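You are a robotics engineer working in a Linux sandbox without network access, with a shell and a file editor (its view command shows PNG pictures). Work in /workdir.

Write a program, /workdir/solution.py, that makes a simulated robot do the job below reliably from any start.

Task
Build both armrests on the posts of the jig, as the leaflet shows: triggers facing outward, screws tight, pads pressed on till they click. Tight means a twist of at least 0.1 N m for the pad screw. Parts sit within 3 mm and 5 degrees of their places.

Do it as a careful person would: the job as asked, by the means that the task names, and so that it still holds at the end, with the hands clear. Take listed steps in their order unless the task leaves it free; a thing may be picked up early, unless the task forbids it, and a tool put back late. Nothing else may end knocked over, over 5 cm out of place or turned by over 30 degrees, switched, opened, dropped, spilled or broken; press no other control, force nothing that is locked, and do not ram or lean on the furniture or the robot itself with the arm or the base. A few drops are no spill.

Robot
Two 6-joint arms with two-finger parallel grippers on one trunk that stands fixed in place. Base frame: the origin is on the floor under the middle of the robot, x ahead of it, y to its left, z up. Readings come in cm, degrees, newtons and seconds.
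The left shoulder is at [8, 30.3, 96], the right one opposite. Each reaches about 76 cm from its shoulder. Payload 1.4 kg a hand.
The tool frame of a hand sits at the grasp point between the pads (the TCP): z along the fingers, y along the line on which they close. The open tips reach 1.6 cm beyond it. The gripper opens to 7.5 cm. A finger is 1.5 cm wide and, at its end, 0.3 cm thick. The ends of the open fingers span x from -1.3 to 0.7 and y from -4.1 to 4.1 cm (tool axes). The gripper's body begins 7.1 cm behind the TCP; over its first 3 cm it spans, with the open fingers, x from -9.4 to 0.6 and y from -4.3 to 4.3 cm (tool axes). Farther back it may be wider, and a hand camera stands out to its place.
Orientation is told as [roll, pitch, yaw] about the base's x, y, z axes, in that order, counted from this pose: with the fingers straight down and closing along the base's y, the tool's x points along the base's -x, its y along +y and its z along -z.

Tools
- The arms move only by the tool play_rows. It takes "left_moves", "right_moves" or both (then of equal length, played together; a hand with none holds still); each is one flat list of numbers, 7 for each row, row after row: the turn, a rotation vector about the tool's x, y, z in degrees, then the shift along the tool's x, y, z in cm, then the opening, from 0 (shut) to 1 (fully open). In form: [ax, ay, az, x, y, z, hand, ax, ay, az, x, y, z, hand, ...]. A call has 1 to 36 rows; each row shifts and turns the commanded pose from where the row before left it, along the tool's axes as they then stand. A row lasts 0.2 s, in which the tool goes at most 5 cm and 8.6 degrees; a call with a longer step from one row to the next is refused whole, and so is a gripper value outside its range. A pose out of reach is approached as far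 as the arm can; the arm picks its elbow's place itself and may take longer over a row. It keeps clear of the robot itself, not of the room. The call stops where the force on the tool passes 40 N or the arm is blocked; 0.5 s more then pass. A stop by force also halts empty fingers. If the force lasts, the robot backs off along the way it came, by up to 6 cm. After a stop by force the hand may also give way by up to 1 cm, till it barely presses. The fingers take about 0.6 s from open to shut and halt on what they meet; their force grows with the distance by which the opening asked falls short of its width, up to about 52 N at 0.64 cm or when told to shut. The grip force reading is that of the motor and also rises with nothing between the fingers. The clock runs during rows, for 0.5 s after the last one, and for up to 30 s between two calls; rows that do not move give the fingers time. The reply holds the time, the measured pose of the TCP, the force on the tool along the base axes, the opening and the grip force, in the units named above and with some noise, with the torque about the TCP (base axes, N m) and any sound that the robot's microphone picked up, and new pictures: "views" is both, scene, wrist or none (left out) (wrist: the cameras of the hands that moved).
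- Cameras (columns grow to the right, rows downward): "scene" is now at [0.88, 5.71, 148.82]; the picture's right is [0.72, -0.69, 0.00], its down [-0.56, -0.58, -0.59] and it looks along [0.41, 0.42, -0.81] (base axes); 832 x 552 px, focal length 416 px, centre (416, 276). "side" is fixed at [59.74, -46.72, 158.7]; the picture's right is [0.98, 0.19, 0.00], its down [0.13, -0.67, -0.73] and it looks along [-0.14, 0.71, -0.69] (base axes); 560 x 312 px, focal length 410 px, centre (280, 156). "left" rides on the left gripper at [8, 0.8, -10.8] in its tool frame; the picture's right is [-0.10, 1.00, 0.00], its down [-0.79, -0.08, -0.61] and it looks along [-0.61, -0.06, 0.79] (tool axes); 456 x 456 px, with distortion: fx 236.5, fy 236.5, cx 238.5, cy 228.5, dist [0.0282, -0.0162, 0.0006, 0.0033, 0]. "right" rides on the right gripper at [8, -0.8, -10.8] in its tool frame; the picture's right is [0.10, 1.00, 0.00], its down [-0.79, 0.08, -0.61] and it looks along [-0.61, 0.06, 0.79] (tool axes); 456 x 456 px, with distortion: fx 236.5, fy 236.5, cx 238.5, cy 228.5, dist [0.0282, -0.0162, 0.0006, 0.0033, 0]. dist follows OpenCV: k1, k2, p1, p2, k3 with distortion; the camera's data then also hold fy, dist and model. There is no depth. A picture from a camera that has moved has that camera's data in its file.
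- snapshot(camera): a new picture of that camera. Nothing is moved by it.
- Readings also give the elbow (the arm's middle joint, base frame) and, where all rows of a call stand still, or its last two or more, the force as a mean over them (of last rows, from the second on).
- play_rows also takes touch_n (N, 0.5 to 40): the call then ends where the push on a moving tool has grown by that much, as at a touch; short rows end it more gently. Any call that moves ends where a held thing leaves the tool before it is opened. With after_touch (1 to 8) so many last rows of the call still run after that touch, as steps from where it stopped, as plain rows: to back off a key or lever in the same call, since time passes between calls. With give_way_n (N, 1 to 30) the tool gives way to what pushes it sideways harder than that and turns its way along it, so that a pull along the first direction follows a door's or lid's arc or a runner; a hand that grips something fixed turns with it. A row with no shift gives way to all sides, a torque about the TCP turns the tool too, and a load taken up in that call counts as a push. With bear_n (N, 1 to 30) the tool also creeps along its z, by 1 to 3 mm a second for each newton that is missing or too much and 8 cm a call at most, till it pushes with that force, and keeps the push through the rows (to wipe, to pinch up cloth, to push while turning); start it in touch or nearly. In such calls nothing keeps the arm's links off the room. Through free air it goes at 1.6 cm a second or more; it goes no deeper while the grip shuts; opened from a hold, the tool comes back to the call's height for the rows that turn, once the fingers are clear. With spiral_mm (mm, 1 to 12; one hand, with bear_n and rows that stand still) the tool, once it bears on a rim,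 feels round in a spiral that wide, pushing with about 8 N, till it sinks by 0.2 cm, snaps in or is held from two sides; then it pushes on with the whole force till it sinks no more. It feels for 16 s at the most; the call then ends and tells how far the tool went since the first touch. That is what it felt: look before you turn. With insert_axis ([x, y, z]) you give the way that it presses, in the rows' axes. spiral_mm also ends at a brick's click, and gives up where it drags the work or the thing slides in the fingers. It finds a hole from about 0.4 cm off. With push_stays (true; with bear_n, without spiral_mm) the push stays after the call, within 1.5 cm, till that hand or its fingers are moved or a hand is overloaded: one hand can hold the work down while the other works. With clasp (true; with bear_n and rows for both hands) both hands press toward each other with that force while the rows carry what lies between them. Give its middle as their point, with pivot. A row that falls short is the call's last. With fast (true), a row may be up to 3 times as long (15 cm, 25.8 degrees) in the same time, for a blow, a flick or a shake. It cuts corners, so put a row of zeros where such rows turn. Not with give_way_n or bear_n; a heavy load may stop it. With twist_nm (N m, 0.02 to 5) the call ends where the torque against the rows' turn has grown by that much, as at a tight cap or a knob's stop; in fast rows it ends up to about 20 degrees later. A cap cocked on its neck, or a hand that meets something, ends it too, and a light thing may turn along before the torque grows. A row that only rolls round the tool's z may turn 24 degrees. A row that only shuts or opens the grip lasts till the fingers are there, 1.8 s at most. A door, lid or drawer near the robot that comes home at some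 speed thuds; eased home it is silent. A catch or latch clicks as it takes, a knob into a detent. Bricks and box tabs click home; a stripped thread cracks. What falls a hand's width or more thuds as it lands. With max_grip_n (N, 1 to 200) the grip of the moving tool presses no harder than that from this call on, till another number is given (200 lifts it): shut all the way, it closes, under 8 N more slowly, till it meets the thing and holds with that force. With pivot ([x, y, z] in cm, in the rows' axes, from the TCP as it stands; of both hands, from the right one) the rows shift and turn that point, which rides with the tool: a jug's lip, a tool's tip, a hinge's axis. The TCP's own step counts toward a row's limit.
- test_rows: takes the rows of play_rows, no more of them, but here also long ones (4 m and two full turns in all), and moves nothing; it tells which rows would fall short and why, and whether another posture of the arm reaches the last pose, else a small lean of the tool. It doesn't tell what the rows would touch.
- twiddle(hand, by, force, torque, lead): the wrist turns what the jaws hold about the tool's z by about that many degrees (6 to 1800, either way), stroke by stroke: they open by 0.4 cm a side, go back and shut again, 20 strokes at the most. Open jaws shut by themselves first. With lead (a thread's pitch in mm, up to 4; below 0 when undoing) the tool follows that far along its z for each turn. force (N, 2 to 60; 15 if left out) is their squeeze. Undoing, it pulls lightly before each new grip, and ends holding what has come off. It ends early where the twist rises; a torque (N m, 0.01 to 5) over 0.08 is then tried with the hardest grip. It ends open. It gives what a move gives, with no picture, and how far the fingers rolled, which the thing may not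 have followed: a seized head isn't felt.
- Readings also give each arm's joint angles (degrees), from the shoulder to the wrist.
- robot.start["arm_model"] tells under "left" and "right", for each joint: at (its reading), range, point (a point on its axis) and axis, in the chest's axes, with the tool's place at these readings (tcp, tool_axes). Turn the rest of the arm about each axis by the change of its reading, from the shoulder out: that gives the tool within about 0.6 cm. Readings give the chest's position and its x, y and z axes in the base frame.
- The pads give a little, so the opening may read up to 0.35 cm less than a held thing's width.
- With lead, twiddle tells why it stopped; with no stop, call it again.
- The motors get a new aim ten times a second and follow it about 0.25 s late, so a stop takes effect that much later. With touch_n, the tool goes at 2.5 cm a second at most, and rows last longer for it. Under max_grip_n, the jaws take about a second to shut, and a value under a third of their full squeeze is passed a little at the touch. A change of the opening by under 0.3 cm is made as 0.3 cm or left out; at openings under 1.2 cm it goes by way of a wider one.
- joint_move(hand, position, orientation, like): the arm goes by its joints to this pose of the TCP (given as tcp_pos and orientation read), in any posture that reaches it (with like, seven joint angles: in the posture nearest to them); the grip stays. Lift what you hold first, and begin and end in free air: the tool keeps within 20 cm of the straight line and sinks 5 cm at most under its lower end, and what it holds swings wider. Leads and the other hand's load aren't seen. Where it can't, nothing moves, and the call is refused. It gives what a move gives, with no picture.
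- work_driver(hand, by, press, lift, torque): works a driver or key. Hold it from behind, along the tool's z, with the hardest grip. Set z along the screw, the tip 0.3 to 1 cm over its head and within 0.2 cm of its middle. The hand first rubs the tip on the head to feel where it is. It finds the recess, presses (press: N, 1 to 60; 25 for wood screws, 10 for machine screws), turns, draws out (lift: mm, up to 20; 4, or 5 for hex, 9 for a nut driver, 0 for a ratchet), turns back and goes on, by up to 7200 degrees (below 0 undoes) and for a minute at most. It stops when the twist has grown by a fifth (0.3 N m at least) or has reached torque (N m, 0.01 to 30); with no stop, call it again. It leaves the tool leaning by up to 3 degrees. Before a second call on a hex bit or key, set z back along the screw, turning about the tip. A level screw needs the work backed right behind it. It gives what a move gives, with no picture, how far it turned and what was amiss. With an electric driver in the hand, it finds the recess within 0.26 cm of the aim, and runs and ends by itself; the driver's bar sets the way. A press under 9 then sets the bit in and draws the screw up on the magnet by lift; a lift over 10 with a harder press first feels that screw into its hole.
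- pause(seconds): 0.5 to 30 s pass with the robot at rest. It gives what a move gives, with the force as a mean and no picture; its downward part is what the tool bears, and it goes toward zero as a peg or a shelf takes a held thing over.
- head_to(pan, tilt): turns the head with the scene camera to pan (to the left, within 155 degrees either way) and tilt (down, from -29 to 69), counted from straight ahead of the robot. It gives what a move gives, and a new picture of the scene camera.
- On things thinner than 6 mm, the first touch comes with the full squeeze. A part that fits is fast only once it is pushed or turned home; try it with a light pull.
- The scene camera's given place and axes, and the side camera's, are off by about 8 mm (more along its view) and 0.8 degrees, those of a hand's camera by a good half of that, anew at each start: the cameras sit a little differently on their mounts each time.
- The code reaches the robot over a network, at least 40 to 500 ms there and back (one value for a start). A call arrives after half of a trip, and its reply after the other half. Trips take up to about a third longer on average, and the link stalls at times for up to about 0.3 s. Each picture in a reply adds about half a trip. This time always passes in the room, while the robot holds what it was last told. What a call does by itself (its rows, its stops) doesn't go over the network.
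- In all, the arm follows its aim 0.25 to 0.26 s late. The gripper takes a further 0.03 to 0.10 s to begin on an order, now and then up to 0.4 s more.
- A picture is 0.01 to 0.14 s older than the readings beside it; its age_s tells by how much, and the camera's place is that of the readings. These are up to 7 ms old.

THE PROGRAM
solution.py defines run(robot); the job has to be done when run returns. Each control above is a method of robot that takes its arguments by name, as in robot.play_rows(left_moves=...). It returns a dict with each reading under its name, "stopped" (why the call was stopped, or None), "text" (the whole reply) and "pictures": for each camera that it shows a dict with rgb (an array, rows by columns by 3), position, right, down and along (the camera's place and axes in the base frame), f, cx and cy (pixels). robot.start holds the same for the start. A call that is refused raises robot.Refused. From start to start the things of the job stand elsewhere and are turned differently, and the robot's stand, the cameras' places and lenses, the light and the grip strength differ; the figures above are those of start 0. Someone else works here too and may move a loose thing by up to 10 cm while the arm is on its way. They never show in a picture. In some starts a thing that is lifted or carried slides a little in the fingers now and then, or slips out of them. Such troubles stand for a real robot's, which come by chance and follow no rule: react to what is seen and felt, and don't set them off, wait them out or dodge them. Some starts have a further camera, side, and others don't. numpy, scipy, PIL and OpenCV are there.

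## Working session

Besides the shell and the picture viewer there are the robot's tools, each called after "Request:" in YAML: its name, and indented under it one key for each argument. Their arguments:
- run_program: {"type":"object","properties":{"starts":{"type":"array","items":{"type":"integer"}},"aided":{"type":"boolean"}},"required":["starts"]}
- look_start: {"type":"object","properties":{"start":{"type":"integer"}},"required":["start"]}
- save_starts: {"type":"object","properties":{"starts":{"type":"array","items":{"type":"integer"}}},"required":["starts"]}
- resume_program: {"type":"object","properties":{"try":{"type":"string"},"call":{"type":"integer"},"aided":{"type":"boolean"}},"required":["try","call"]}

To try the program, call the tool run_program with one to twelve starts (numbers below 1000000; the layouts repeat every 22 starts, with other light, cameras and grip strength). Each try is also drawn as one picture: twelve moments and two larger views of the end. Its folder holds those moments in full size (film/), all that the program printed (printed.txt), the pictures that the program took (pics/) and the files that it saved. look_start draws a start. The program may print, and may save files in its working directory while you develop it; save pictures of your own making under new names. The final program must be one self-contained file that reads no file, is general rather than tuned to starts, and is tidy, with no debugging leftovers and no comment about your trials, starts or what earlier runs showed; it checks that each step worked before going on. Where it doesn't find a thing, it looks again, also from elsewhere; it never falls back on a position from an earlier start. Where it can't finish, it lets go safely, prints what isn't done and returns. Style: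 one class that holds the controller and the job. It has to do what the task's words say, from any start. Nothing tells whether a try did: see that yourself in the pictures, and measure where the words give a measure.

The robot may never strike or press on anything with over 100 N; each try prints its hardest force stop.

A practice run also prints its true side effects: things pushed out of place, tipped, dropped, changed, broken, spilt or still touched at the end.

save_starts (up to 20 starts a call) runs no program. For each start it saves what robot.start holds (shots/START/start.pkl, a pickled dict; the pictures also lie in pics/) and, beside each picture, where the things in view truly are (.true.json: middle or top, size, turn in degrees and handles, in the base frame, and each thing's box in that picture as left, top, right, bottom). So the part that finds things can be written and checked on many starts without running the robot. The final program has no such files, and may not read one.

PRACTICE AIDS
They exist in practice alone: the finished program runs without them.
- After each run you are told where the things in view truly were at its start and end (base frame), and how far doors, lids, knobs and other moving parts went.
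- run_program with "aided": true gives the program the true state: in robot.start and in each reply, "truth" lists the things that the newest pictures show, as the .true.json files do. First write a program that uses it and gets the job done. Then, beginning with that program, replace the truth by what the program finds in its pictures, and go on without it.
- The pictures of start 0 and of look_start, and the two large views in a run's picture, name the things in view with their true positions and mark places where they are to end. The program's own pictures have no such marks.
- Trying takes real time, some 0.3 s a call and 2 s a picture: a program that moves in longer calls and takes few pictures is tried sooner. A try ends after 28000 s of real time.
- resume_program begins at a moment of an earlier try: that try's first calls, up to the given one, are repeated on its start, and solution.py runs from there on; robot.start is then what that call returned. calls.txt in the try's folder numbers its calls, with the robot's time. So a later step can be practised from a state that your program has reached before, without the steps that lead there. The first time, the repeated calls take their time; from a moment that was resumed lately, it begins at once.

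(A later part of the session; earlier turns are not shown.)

```bash
cd /workdir; grep -H "thud" runs/0[67]*/notes.txt | cut -c6-150 | head -40; python3 sm.py 070 2>/dev/null | cut -c1-220 | head -40
```

```text
068_start46/notes.txt:252 !! stopped stopped in row 2 (left hand): the held thing left the tool; the commanded pose is now the measured one ['hea
068_start62/notes.txt:461 !! stopped stopped in row 16 (left hand): the held thing left the tool; the commanded pose is now the measured one ['he
068_start62/notes.txt:462 !! stopped None ['heard: thud']
070_start72/notes.txt:642 !! stopped None ['heard: thud']
070_65: inv55 G sc>~ G sc> coL1/28 co> 
   !!151 the left hand is held up
   stop@154(7 (left hand): the held thing left the tool; the comman) 
   !!154 the column is not in the fingers
   stop@204(7 (left hand): the arm was blocked (hand on something o) 
   !!204 the left arm was stopped: stopped in row 7 (left hand): the arm was blocked (hand on somet
   
   !!332 no column was found
   
   !!439 no column was found
   
   !!558 no column was found
   
   !!677 no column was found
   
   !!798 no column was found
   
   !!914 no column was found
   GAVEUP @914 t=4839 real=3443 cpu=542
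070_67: inv42 coR2/50 co> coR1/28 trR1/30 tr> 
   !!181 the trigger is no longer where it was
   trL1/21 spR1/23 spR1/25 plL1/30 plR1/33 scL1/20 sc> sc> N@363 sc>~ scL1/43 scR1/47 sc> r scR1/49(@564 0.81 0.26 0.69) stop@599(1 (right hand): the arm was blocked; the commanded pose) T1 T1 T1 T1 paL1/28(@758 0.92 0.2
070_68: inv46 G sc>~ coL1/32 coR2/46 trR5/94 
   !!248 the trigger is no longer where it was
   trL1/36 spR1/25 r r spL1/45 plL1/30 plR1/37 scL1/40 sc> sc> scR1/33 scL1/26 scR1/44 T4 T1 T1 T1 paL1/32 snap@923 paR1/30 snap@972 DONE @975 t=2269 real=2438 cpu=234
070_69: inv37 G tr>~ coL1/29 co> coL1/32 trL2/41 trL2/38 spL1/23 spL1/21 plL1/34 plL1/25 sc> scL1/32 sc>~ scL1/32 scL1/32 r scL1/32 T1 T1 stop@595(2 (left hand): the arm was blocked; the commanded pose ) T1 T1 paL1/27 sn
070_70: inv64 G RAKE@65 G RAKE@78 G RAKE@91 G RAKE@105 G RAKE@120 G RAKE@135 G RAKE@146 G sc>~ coL1/33 co>~ 
   !!213 the column is no longer where it was
   co>~ coR1/27 trL2/34 trR4/66 spR1/21 spL1/26 plL1/29(@448 0.83 0.16 -0.06) plR1/26 sc> sc> sc> scL1/35(@565 0.50 0.21 0.59) scL1/36 r scL1/37 scR1/26 stop@747(2 (right hand): the arm was blocked; the commanded pose) T
070_71: inv35 G sc> co> coR1/29 coR1/34 trL2/32 trR5/53 spL1/26 spR1/24 plL1/25 plR1/24 scR1/42(@385 0.70 0.24 0.68) scL1/26 sc> scL1/41 r scL1/36(@513 0.73 0.23 0.77) T2 T1 T1 T1 paL1/26 snap@729 paR1/26 snap@771 DONE @
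070_72: inv47 G sc>~ stop@72(10 (left hand): the held thing left the tool; the comma) 
   !!72 the column is not in the fingers
   co> coL1/26 co> 
   !!123 the column is no longer where it was
   co> 
   !!144 the column is not in the fingers
   co> 
   !!158 the left hand is held up
   co> coR1/29 trL3/47 tr> trR1/26 r spL1/35 spL1/29 plL1/35 plR1/32 sc> r r r scL2/73 r r r scL1/43 r thud@642 scL1/44(@645 0.41 0.16 0.80) scL0/44 r scR1/39 stop@729(2 (right hand): the arm was blocked; the commanded p
   !!912 a screw does not come tight
```

```bash
cd /workdir; for r in 068 070 073; do for d in runs/${r}_*; do echo "$d $(grep -c TROUBLE $d/notes.txt) $(grep -o 'DONE\|GAVEUP\|HALTED\|FAILED' $d/notes.txt | tr '\n' ' ')"; done; done | tr '\n' ';'; echo; grep -H "pla([^)]*t[1-9][0-9]\|pla([0-9.]* [-0-9.]* 8[7-9]" runs/0[67]*/notes.txt | awk -F: '!s[$1]++' | sed 's/\(notes.txt:[0-9]*\).*\(pla([^)]*t[1-9][0-9]*)\).*/\1 \2/' | cut -c1-200
```

```text
runs/068_start44 8 HALTED ;runs/068_start46 8 HALTED ;runs/068_start48 2 DONE ;runs/068_start50 0 DONE ;runs/068_start51 8 HALTED ;runs/068_start54 2 DONE ;runs/068_start56 0 DONE ;runs/068_start58 1 DONE ;runs/068_start59 3 HALTED ;runs/068_start60 5 HALTED ;runs/068_start62 5 HALTED ;runs/068_start63 7 ;runs/070_start65 9 GAVEUP ;runs/070_start67 1 DONE ;runs/070_start68 1 DONE ;runs/070_start69 0 DONE ;runs/070_start70 1 DONE ;runs/070_start71 0 DONE ;runs/070_start72 9 HALTED ;runs/070_start73 1 DONE ;runs/070_start74 1 DONE ;runs/070_start75 1 DONE ;runs/070_start76 4 DONE ;runs/070_start88 0 GAVEUP ;runs/073_start77 0 DONE ;runs/073_start78 0 DONE ;runs/073_start79 0 DONE ;runs/073_start80 9 GAVEUP ;runs/073_start81 9 HALTED ;runs/073_start82 7 HALTED ;runs/073_start83 6 HALTED ;runs/073_start84 2 DONE ;runs/073_start85 7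 DONE ;runs/073_start87 4 HALTED ;runs/073_start92 0 DONE ;runs/073_start94 0 DONE ;
runs/064_start28/notes.txt:480 pla(63.5 13.3 80.6 y-90 t65)
runs/068_start60/notes.txt:575 pla(54.8 12.0 87.0 y59 t14)
runs/070_start72/notes.txt:645 pla(64.1 -4.0 75.3 y-24 t24)
```

```bash
cd /workdir; awk '$1>=440 && $1<=480' runs/064_start28/notes.txt | grep -v "settle\|measured\|stock\|inspected" | cut -c1-170 | tail -22; echo; awk '$1>=545 && $1<=575' runs/068_start60/notes.txt | grep -v "settle\|measured\|stock\|inspected" | cut -c1-170 | tail -22
```

```text
442 hover [0.02 0.05 0.30] [-0.40 -0.02 -0.15]
442 down [0.02 0.05 0.30]
446 INSERTED plate 0.89 [0.08 -0.02]
446   truth col(55.6 14.0 81.7 y90 t0) tri(55.5 -1.4 85.1 y-90 t0) spr(55.5 14.0 85.8 y-63 t0) pla(55.4 14.0 86.4 y-90 t0) col(55.6 0.0 81.7 y-90 t0) tri(55.5 15.4 85.1 y
446 CHECKPOINT 0446 t=1376 real=1216
448 MOVE screw [43 23] left 3.04 (1, -3.6) False [-12 59 84 55 58 58] [17 37 87 14 95 6.08]
449 pre-grasp [0.89 0.84] [-0.20 0.12 -0.00] [0.01 -0.01 -0.01 0.00 0.01 0.01]
453 gripped [-0.07 0.05 0.07 -0.59 0.46 -0.09] 0.95 27.00
465 hover [0.10 0.00 1.74] [-0.90 0.13 0.05]
468 hover [0.05 -0.00 1.81] [-0.28 -1.03 -1.38]
469   probe 0.97 0.65 0 [-0.09 0.08] 1.02
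470   probe 0.97 0.41 0.20 [-1.19 -0.02] 1.02
470 probed [-0.04 -0.28 1.40] [0.04 0.14]
473 rubbed [-0.00 -0.37 1.64] [-0.03 0.09] [-0.01 0.51 1.44]
476 rubbed [0.19 0.56 1.19] [0.00 0.00] [0.12 0.51 0.76]
476 down [0.12 0.51 0.76]
480 INSERTED screw 0.74 [0.22 0.73]
480   truth col(55.6 13.9 81.7 y90 t0) tri(55.5 -1.4 85.1 y-90 t0) spr(55.3 13.9 86.4 y-96 t111) pla(63.5 13.3 80.6 y-90 t65) col(55.6 0.0 81.7 y-90 t0) tri(55.6 15.3 85.
480 CHECKPOINT 0480 t=1474 real=1325

549 gripped [-0.04 -0.01 0.07 0.20 0.13 -0.05] 0.96 32.10
560 hover [-0.02 0.08 1.93] [0.72 -0.28 -0.47]
564 hover [-0.09 -0.11 2.06] [-0.54 -1.70 0.78]
568 hover [-0.00 0.07 1.66] [-0.05 0.37 0.04]
569   probe 0.82 0.45 0 [-0.17 0.09] 1.16
570   probe 0.82 0.46 0.20 [-0.15 0.01] 1.16
571   probe 0.82 0.93 0.40 [-0.55 0.10] 1.16
571 probed [-0.02 0.02 0.72] [0.01 0.12]
571 down [-0.02 0.02 0.72]
575 INSERTED screw 0.70 [0.12 0.71]
575   truth col(55.6 0.0 81.7 y-90 t0) tri(55.6 -1.4 85.1 y-89 t0) spr(55.7 13.9 85.9 y131 t4) pla(54.8 12.0 87.0 y59 t14) col(55.6 14.0 81.7 y90 t1) tri(55.6 15.3 85.1 y
575 CHECKPOINT 0575 t=1505 real=1887
```

```bash
cd /workdir; cat > t_g3.py <<'E'
from devb import *
from shapely.geometry import Polygon,LineString
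E
cat > t_g3.py <<'E'
from devb import *
poly=np.array([[.65,0,1.55],[-.45,0,1.55],[-1.75,0,0],[.65,0,0]])
for h in (0,180):
  for t in np.arange(-48,43,6.):
    g=screw_grasp(h,t);p=apply(g,poly)
    zs=[]
    for a,b in zip(p,np.roll(p,-1,0)):
        if a[0]*b[0]<0: zs.append(a[2]+(b[2]-a[2])*(-a[0])/(b[0]-a[0]))
    tilt=np.degrees(np.arccos(-g[2,2]))
    print(h,t,'insertion tilt %.0f'%tilt,'camera','down' if g[2,0]<0 else 'up','gap at stand %.2f'%(.68+apply(g,FINGER[:,:3])[:,2].min()),'tipgap %.2f'%(.68+p[:2,2].min()),'face covers z',np.round(sorted(zs),2),'corner x',np.round(p[:2,0],2))
E
python3 t_g3.py; grep -n "'screw'" src/b2_models.py
```

```text
0 -48.0 insertion tilt 30 camera down gap at stand 0.16 tipgap 0.16 face covers z [-0.23  1.56] corner x [-0.52  0.43]
0 -42.0 insertion tilt 36 camera down gap at stand 0.14 tipgap 0.14 face covers z [-0.22  1.69] corner x [-0.44  0.45]
0 -36.0 insertion tilt 42 camera down gap at stand 0.13 tipgap 0.13 face covers z [-0.24  1.85] corner x [-0.35  0.47]
0 -30.0 insertion tilt 48 camera down gap at stand 0.13 tipgap 0.13 face covers z [-0.28  2.04] corner x [-0.25  0.49]
0 -24.0 insertion tilt 54 camera down gap at stand 0.13 tipgap 0.13 face covers z [-0.35  2.29] corner x [-0.15  0.5 ]
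0 -18.0 insertion tilt 60 camera down gap at stand 0.14 tipgap 0.14 face covers z [-0.48  1.83] corner x [-0.03  0.52]
0 -12.0 insertion tilt 66 camera down gap at stand 0.16 tipgap 0.16 face covers z [-0.49  1.57] corner x [0.08 0.53]
0 -6.0 insertion tilt 72 camera down gap at stand 0.18 tipgap 0.18 face covers z [-0.43  1.42] corner x [0.21 0.55]
0 0.0 insertion tilt 78 camera down gap at stand 0.21 tipgap 0.21 face covers z [-0.4   1.32] corner x [0.33 0.56]
0 6.0 insertion tilt 84 camera down gap at stand 0.27 tipgap 0.27 face covers z [-0.38  1.15] corner x [0.34 0.46]
0 12.0 insertion tilt 90 camera down gap at stand 0.33 tipgap 0.33 face covers z [-0.35  1.05] corner x [0.36 0.36]
0 18.0 insertion tilt 96 camera down gap at stand -0.45 tipgap 0.40 face covers z [-0.32  0.99] corner x [0.37 0.25]
0 24.0 insertion tilt 102 camera down gap at stand -1.22 tipgap 0.47 face covers z [-0.29  0.95] corner x [0.39 0.16]
0 30.0 insertion tilt 108 camera down gap at stand -1.97 tipgap 0.55 face covers z [-0.26  0.94] corner x [0.4  0.06]
0 36.0 insertion tilt 114 camera down gap at stand -2.69 tipgap 0.63 face covers z [-0.24  0.89] corner x [ 0.42 -0.03]
0 42.0 insertion tilt 120 camera down gap at stand -3.37 tipgap 0.71 face covers z [-0.23  0.78] corner x [ 0.43 -0.12]
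180 -48.0 insertion tilt 126 camera up gap at stand -11.25 tipgap 0.79 face covers z [-1.7   0.73] corner x [-0.19  0.45]
180 -42.0 insertion tilt 120 camera up gap at stand -11.12 tipgap 0.71 face covers z [-1.17  0.78] corner x [-0.12  0.43]
180 -36.0 insertion tilt 114 camera up gap at stand -10.86 tipgap 0.63 face covers z [-0.91  0.89] corner x [-0.03  0.42]
180 -30.0 insertion tilt 108 camera up gap at stand -10.48 tipgap 0.55 face covers z [-0.77  0.89] corner x [0.06 0.4 ]
180 -24.0 insertion tilt 102 camera up gap at stand -9.98 tipgap 0.47 face covers z [-0.7   0.84] corner x [0.16 0.39]
180 -18.0 insertion tilt 96 camera up gap at stand -9.35 tipgap 0.40 face covers z [-0.66  0.79] corner x [0.25 0.37]
180 -12.0 insertion tilt 90 camera up gap at stand -8.62 tipgap 0.33 face covers z [-0.65  0.75] corner x [0.36 0.36]
180 -6.0 insertion tilt 84 camera up gap at stand -7.94 tipgap 0.27 face covers z [-0.64  0.73] corner x [0.46 0.34]
180 0.0 insertion tilt 78 camera up gap at stand -7.16 tipgap 0.21 face covers z [-0.65  0.72] corner x [0.56 0.33]
180 6.0 insertion tilt 72 camera up gap at stand -6.28 tipgap 0.18 face covers z [-0.58  0.72] corner x [0.55 0.21]
180 12.0 insertion tilt 66 camera up gap at stand -5.32 tipgap 0.16 face covers z [-0.55  0.72] corner x [0.53 0.08]
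180 18.0 insertion tilt 60 camera up gap at stand -4.29 tipgap 0.14 face covers z [-0.48  0.71] corner x [ 0.52 -0.03]
180 24.0 insertion tilt 54 camera up gap at stand -3.20 tipgap 0.13 face covers z [-0.35  0.7 ] corner x [ 0.5  -0.15]
180 30.0 insertion tilt 48 camera up gap at stand -2.08 tipgap 0.13 face covers z [-0.28  0.7 ] corner x [ 0.49 -0.25]
180 36.0 insertion tilt 42 camera up gap at stand -0.92 tipgap 0.13 face covers z [-0.24  0.71] corner x [ 0.47 -0.35]
180 42.0 insertion tilt 36 camera up gap at stand 0.14 tipgap 0.14 face covers z [-0.22  0.73] corner x [ 0.45 -0.44]
58:SHINY = ('spring', 'screw')
72:    'screw': [piece(rod(0, 0, 0, 0.32, 0.47), disc(0, 0, 0.44, 0.2), outline='rim'),
```

```bash
cd /workdir; python3 - <<'E'
from light import *
for run in [d.split('/')[1] for t in ('068','070','073') for d in sorted(glob.glob('runs/%s_*'%t)) if os.path.exists(d+'/light.pkl')]:
    L=light(run)
    for k,(c,kw,d,s) in enumerate(L):
        if 'out of reach' in d.get('text',''):
            h='left' if 'left_moves' in kw else 'right'
            print(run,k,h,[l for l in d['text'].split('\n') if 'out of reach' in l][0][:230],'read',np.round(s[h]['read'],0),'off',np.round(s[h]['offset'],1),len(kw[h+'_moves'])//7)
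print(pickle.load(open('shots/14/start.pkl','rb'))['arm_model']['right'].keys() )
m=pickle.load(open('shots/14/start.pkl','rb'))['arm_model']['right']
print([j['range'] for j in m['joints']] if 'joints' in m else m)
E
```

```text
073_start84 135 left left hand out of reach, approached as far as the arm can: row 1 (row 1: the arm can't take that pose from this posture; short by 0.0 cm and 4.0 degrees) read [ 34.  33.  96.  45.  64. -84.] off [0.8 0.2 0.2 2.1 1.5 0.2] 3
073_start85 580 right right hand out of reach, approached as far as the arm can: row 2 (row 2: joint 6 at its end (1 is at the shoulder); short by 0.4 cm and 2.0 degrees) read [  64.   53.   94.    9.  122. -112.] off [-2.2  0.4 -0.2  7.6  0.4 -3.7] 8
073_start85 621 right right hand out of reach, approached as far as the arm can: row 23 (row 23: the arm would meet the robot's body; short by 0.5 cm and 1.0 degrees) read [ 34.   4. 156.  16. 113. -74.] off [-2.2  0.4 -0.2  7.6  0.4 -3.7] 29
dict_keys(['at', 'range', 'point', 'axis', 'slides', 'tcp', 'tool_axes'])
{'at': [-27.68, 5.43, 0.0, 95.73, 78.47, 90.78, -27.44], 'range': [[-148.0, 173.0], [-88.0, 118.0], [0.0, 0.0], [2.0, 175.0], [-88.0, 88.0], [2.0, 178.0], [-118.0, 118.0]], 'point': [[6.0, -30.0, -4.09], [7.77, -30.93, 0.0], [7.77, -30.93, 0.0], [9.99, -32.09, 26.28], [32.3, -43.8, 27.42], [35.84, -45.66, 20.05], [32.34, -43.87, 16.49]], 'axis': [[0.0, 0.0, 1.0], [0.4646, 0.8855, 0.0], [0.0, 0.0, 0.0], [0.4646, 0.8855, 0.0], [0.4646, 0.8855, 0.0], [-0.8855, 0.4646, -0.0065], [-0.0006, -0.0151, -0.9999]], 'slides': [False, False, False, False, False, False, False], 'tcp': [27.93, -44.05, 3.4], 'tool_axes': [[-1.0, 0.0042, 0.0006], [0.0042, 0.9999, -0.0151], [-0.0006, -0.0151, -0.9999]]}
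```

```bash
cd /workdir; python3 - <<'E'
from ed import *
between('c_motion.py','    def relax(','    def hoist(','''    def relax(self, arm):
        """Shake the wrist about where it stands, so that it no longer strains against what the hand touches."""
        arm.load = np.zeros(6)
        self.play(arm, [arm.read + (-1) ** k * size * np.array([0, 0, 0, 1.2, 1.2, 0]) for k, size in enumerate([1, 1] + TREMOR)])

''')
between('f_job.py',"                # Fingertips that open on","            self.note('down'",'''                self.note('unrelaxed', self.miss(arm, seat), apply(inv(seat.host.pose @ seat.offset) @ self.tool(arm), FINGER[:, :3])[:, 2].min())
                self.relax(arm)
''')
between('b1_shapes.py','def screw_grasp(','TILTS, STEEP','''def screw_grasp(heading, tilt):
    """The fingers take a screw near the top of its head, so that they stay clear of the plate when it stands in its hole."""
    head = apply(SCREW_LYING, [0, 0, 0.34])[0]
    return inv(SCREW_LYING) @ pinch(head + 0.1 * np.cos(np.radians(heading)) * np.sin(np.radians(tilt)), 0, 0.06, heading, tilt)


''')
E
python3 t_g3.py | head -9; ls runs/*start88/state* runs/*start66/state* runs/*start44/state* runs/*start22/state* runs/*start0/state* 2>/dev/null | tail -20; grep -h "RAKE" runs/0[67]*/notes.txt | cut -c1-150 | head -40
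```

```text
0 -48.0 insertion tilt 30 camera down gap at stand 0.33 tipgap 0.33 face covers z [-0.07  1.72] corner x [-0.48  0.47]
0 -42.0 insertion tilt 36 camera down gap at stand 0.31 tipgap 0.31 face covers z [-0.08  1.84] corner x [-0.4   0.49]
0 -36.0 insertion tilt 42 camera down gap at stand 0.30 tipgap 0.30 face covers z [-0.1   1.99] corner x [-0.31  0.51]
0 -30.0 insertion tilt 48 camera down gap at stand 0.30 tipgap 0.30 face covers z [-0.14  2.17] corner x [-0.21  0.52]
0 -24.0 insertion tilt 54 camera down gap at stand 0.30 tipgap 0.30 face covers z [-0.23  2.41] corner x [-0.11  0.54]
0 -18.0 insertion tilt 60 camera down gap at stand 0.31 tipgap 0.31 face covers z [-0.37  2.1 ] corner x [0.   0.55]
0 -12.0 insertion tilt 66 camera down gap at stand 0.33 tipgap 0.33 face covers z [-0.3   1.82] corner x [0.12 0.57]
0 -6.0 insertion tilt 72 camera down gap at stand 0.35 tipgap 0.35 face covers z [-0.25  1.65] corner x [0.24 0.58]
0 0.0 insertion tilt 78 camera down gap at stand 0.38 tipgap 0.38 face covers z [-0.22  1.54] corner x [0.37 0.59]
runs/069_start66/state_0666.pkl
runs/069_start66/state_0836.pkl
runs/069_start66/state_0855.pkl
runs/069_start66/state_0858.pkl
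runs/069_start66/state_0901.pkl
runs/069_start66/state_0919.pkl
runs/069_start66/state_0930.pkl
runs/069_start66/state_0942.pkl
runs/069_start66/state_0954.pkl
runs/069_start66/state_0965.pkl
runs/069_start66/state_0978.pkl
runs/069_start66/state_0991.pkl
runs/069_start66/state_1004.pkl
runs/069_start66/state_1017.pkl
runs/069_start66/state_1031.pkl
runs/069_start66/state_1039.pkl
runs/069_start66/state_inventory.pkl
runs/069_start66/state_setup.pkl
runs/070_start88/state_pads.pkl
runs/070_start88/state_setup.pkl
52 RAKE pad left [78 11 77] [-9.55 9.55 0.00] 5 [15 86 35 2.50 102 104]
70 RAKE pad left [78 11 77] [-7.42 7.43 0.00] 5 [15 86 34 3.41 102 101]
86 RAKE pad left [77 11 77] [-9.55 9.55 0.00] 5 [15 85 37 2.29 104 104]
105 RAKE pad left [77 11 77] [-3.75 6.50 0.00] 5 [14 85 34 9.40 98 104]
114 RAKE pad left [76 11 77] [-12 6.75 0.00] 5 [16 84 34 11 79 -102]
60 RAKE screw left [66 7.90 76] [1.88 7.26 0.00] 0 [10 78 49 16 59 96]
70 RAKE screw left [67 7.70 76] [1.88 7.26 0.00] 0 [10 78 49 14 59 97]
79 RAKE screw left [67 7.86 76] [1.88 7.26 0.00] 0 [9.94 78 49 15 58 96]
89 RAKE screw left [67 7.93 76] [1.88 7.26 0.00] 0 [9.78 79 48 15 58 96]
907 RAKE spring right [69 -55 75] [-12 7.02 0.00] 0 [-23 82 35 22 66 -87]
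86 RAKE screw left [66 5.89 75] [-0.01 7.50 0.00] 0 [13 79 40 19 69 44]
101 RAKE screw left [66 7.13 75] [-0.02 10 0.00] 0 [14 79 36 31 80 66]
126 RAKE screw left [66 12 75] [-1.17 4.34 0.00] 0 [13 75 42 27 78 8.82]
138 RAKE screw left [66 13 75] [-3.19 3.18 0.00] 0 [11 76 38 32 86 45]
66 RAKE screw left [71 6.39 75] [-6.44 3.85 0.00] 0 [18 80 37 23 73 -88]
418 RAKE screw right [19 35 75] [4.35 -1.17 0.00] 0 [70 81 38 17 53 3.70]
839 RAKE pad left [75 3.85 76] [-2.98 6.33 -0.00] [23 88 34 -1.67 85 -98] [80 16] 129.70
920 RAKE pad left [75 5.49 76] [-2.76 6.43 0.00] [21 87 34 1.29 82 -102] [81 18] 127.69
931 RAKE pad left [75 5.63 76] [-0.30 3.99 0.00] [22 87 34 1.35 85 -102] [81 18] 137.87
943 RAKE pad left [75 5.52 75] [-0.27 3.99 -0.00] [21 89 34 -1.19 81 -98] [81 18] 137.42
955 RAKE pad left [75 7.02 75] [-2.58 6.51 0.01] [19 87 34 2.68 79 -99] [81 19] 126.17
969 RAKE pad left [75 7.16 75] [-2.39 6.58 0.00] [20 87 35 5.02 82 -101] [81 19] 124.45
980 RAKE pad left [74 8.53 75] [-4.52 12 0.00] [27 92 30 4.01 139 111] [81 18] 141.43
994 RAKE pad left [72 9.09 75] [-1.20 3.82 -0.00] [25 86 35 8.92 107 -83] [81 17] 140.14
1005 RAKE pad left [72 9.32 75] [-1.12 3.84 0.00] [26 86 35 13 108 -101] [81 17] 138.98
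1020 RAKE pad left [72 9.63 75] [-1.48 6.84 0.00] [26 85 42 -2.25 112 -77] [81 16] 134.94
1032 RAKE pad left [72 9.04 75] [-1.39 3.75 -0.00] [25 85 37 5.06 107 -79] [80 17] 142.96
1043 RAKE pad left [73 9.14 75] [-3.51 9.36 -0.00] [26 87 35 5.69 110 -88] [80 17] 143.25
65 RAKE screw left [70 6.72 75] [0.00 10 0.00] [12 83 34 23 64 54] [69 18] -73.52
78 RAKE screw left [69 6.77 75] [0.00 7.50 0.00] [13 81 36 21 66 38] [69 15] -72.82
91 RAKE screw left [70 6.69 75] [0.00 7.50 0.00] [13 83 31 25 68 39] [69 15] -71.59
105 RAKE screw left [70 6.81 75] [0.00 7.50 0.00] [13 83 30 26 68 35] [70 15] -71.51
120 RAKE screw left [69 6.72 75] [0.00 7.50 0.00] [13 82 33 24 67 37] [69 15] -70.37
135 RAKE screw left [70 6.94 75] [0.00 7.50 0.00] [13 82 33 25 69 38] [69 15] -69.29
146 RAKE screw left [69 8.99 75] [0.00 4.50 0.00] [11 81 34 24 62 17] [69 15] -67.96
38 XRAKE top3 [78 7.65 77] [-3.42 2.07 0.00] [19 86 34 4.18 79 -104]
53 XRAKE top8 [77 7.31 77] [-3.39 2.12 0.00] [17 86 34 4.78 96 105]
61 XRAKE top2 [76 7.56 77] [-2.53 1.61 -0.00] [17 84 36 8.57 95 105]
77 XRAKE low [77 4.20 74] [-1.53 6.83 0.00] [22 91 34 -5.48 78 -96]
91 XRAKE low2 [77 7.54 74] [-1.97 6.72 0.00] [21 90 34 -4.00 112 92]
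```

View /workdir/start0/pics/000_scene.png

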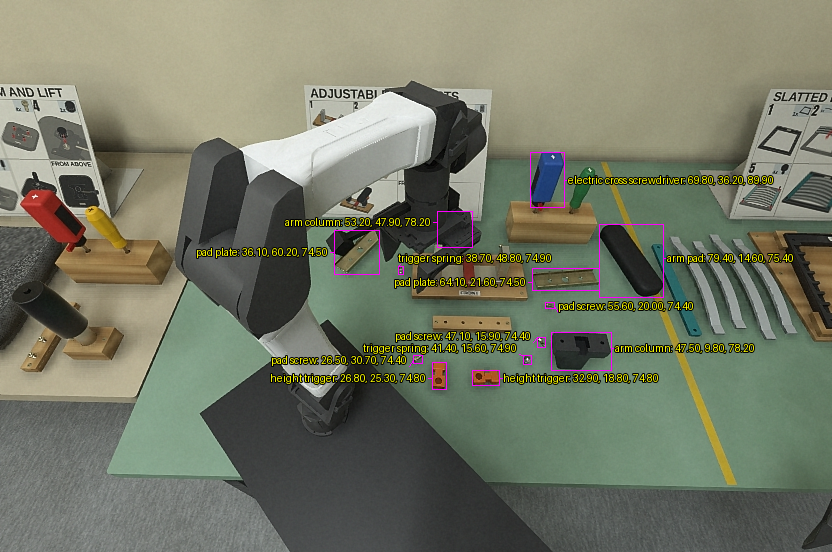

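```bash
cd /workdir && cp -r src src_v11 && wc -l src/*.py && cat solution.py && cat dev.json && cat mk.py && cat full.py | head -80
```

```text
   219 src/a_geo.py
   247 src/b1_shapes.py
    89 src/b2_models.py
   274 src/b3_vision.py
   188 src/b4_detect.py
   397 src/c_motion.py
   374 src/d_look.py
   152 src/e_plan.py
   589 src/f_job.py
   171 src/g_main.py
  2700 total
import sys;sys.path.insert(0,'/workdir')
from rel_exp import run
{"real":6500,"troubles":8,"exp":0}
"""Builds final.py from src/, without the development notes."""
import ast,glob,re
src=''.join(open(f).read() for f in sorted(glob.glob('/workdir/src/*.py')))
tree=ast.parse(src);lines=src.split('\n');drop=set()
for n in ast.walk(tree):
    if isinstance(n,ast.Expr) and isinstance(n.value,ast.Call) and isinstance(n.value.func,ast.Attribute) and n.value.func.attr in('note','checkpoint'):
        drop|=set(range(n.lineno-1,n.end_lineno))
body='\n'.join(l for k,l in enumerate(lines) if k not in drop).rstrip('\n')
head='''"""Builds both armrests on the posts of the jig.

The head camera finds the jig and the parts, and pictures of the jig calibrate the arms and their cameras. One hand
brings each part to its seat while the cameras of both hands watch it. The electric driver tightens the screws till its
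clutch clicks, and the pads are pressed on till they snap home.
"""
'''
out=head+body+'\n\n\ndef run(robot):\n    ArmrestBuilder(robot).run()\n'
compile(out,'final.py','exec');open('/workdir/final.py','w').write(out);print(len(out.split('\n')),'lines')
from devb import *
import json
def experiment(D):
    def far(): return max(D.loose('pad'),key=lambda t:t.pose[0,3])
    def stroke(tag,local,turn,length,force,steep):
        v,t=D.look_at(far());arm=D.arms['left']
        end=np.sign(from_shoulder(apply(t.pose,[0,-10,0]))-from_shoulder(apply(t.pose,[0,10,0])))
        spot=apply(t.pose,np.multiply(local,[end,end,1]));way=length*(t.pose@rot(Z,turn))[:3,0]*end
        things=D.things;D.things=[x for x in things if x is not t or local[2]<2]
        found=[D.poke(arm,t,spot,way) for _ in range(8)];D.things=things
        found=[f for f in found if f[0]>0.03]
        if not found: D.note('XT',tag,'no pose');return
        tool=min(found,key=lambda f:steep*f[1][2,2])[1];push=(FINGER_ENDS,[0,0,-force])
        D.note('XRAKE',tag,apply(tool,FINGER_ENDS),way,inverse(arm,tool))
        D.jaws(arm,0,20);D.travel(arm,shift(z=3)@tool);D.line(arm,shift(z=.8)@tool)
        D.settle(arm,shift(z=.6)@tool,FINGER_ENDS,-.3,.3,.15,4);D.line(arm,tool,learn=0,push=push)
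        D.note('XAT',np.round(apply(D.tool(arm),FINGER_ENDS)-spot,2),D.reply['left_wrist_force']);D.tell('pad',np.array([76,14]),'left')
        for k in (1,2,3):
            D.line(arm,shift(*way*k/3)@tool,step=.4,learn=0,push=push)
            D.note('XAT',np.round(apply(D.tool(arm),FINGER_ENDS)-spot,2),D.reply['left_wrist_force']);D.tell('pad',np.array([76,14]),'left')
        D.line(arm,shift(*way+[0,0,4])@tool,learn=0);t.distance=np.inf
    for a in (('top3',[-.8,8.3,2.72],0,4,3,1),('top8',[-.8,8.3,2.72],0,4,8,1),('top2',[0,8.3,2.72],0,3,1.5,-1),('low',[-2.2,11,.1],-45,7,1.5,1),('low2',[-2.6,10.6,.1],-35,7,1.5,1)):
        try: D.free_hands();stroke(*a)
        except Trouble as e: D.note('XT',e)
def run(robot):
    state=None
    if robot.start['time_s']>1:
        state=json.load(open('/workdir/resume.json'))
        if isinstance(state,list): state=min(state,key=lambda f:abs(pickle.load(open(f,'rb')).get('when',0)-robot.start['time_s']))
    D=Dev(robot,state)
    try:
        if json.load(open('/workdir/dev.json')).get('exp') and any(t['name']=='arm pad' and t['centre'][0]>78 for t in robot.start.get('truth',[])):
            if not state: D.set_up();D.survey();D.locate('pad',2);D.checkpoint('pads')
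            experiment(D)
        else: D.build()
        D.note('DONE' if not D.to_do() else 'GAVEUP')
    except Halt: D.note('HALTED')
    except Exception: D.note('FAILED',traceback.format_exc()[-700:])
    finally: D.save()
```

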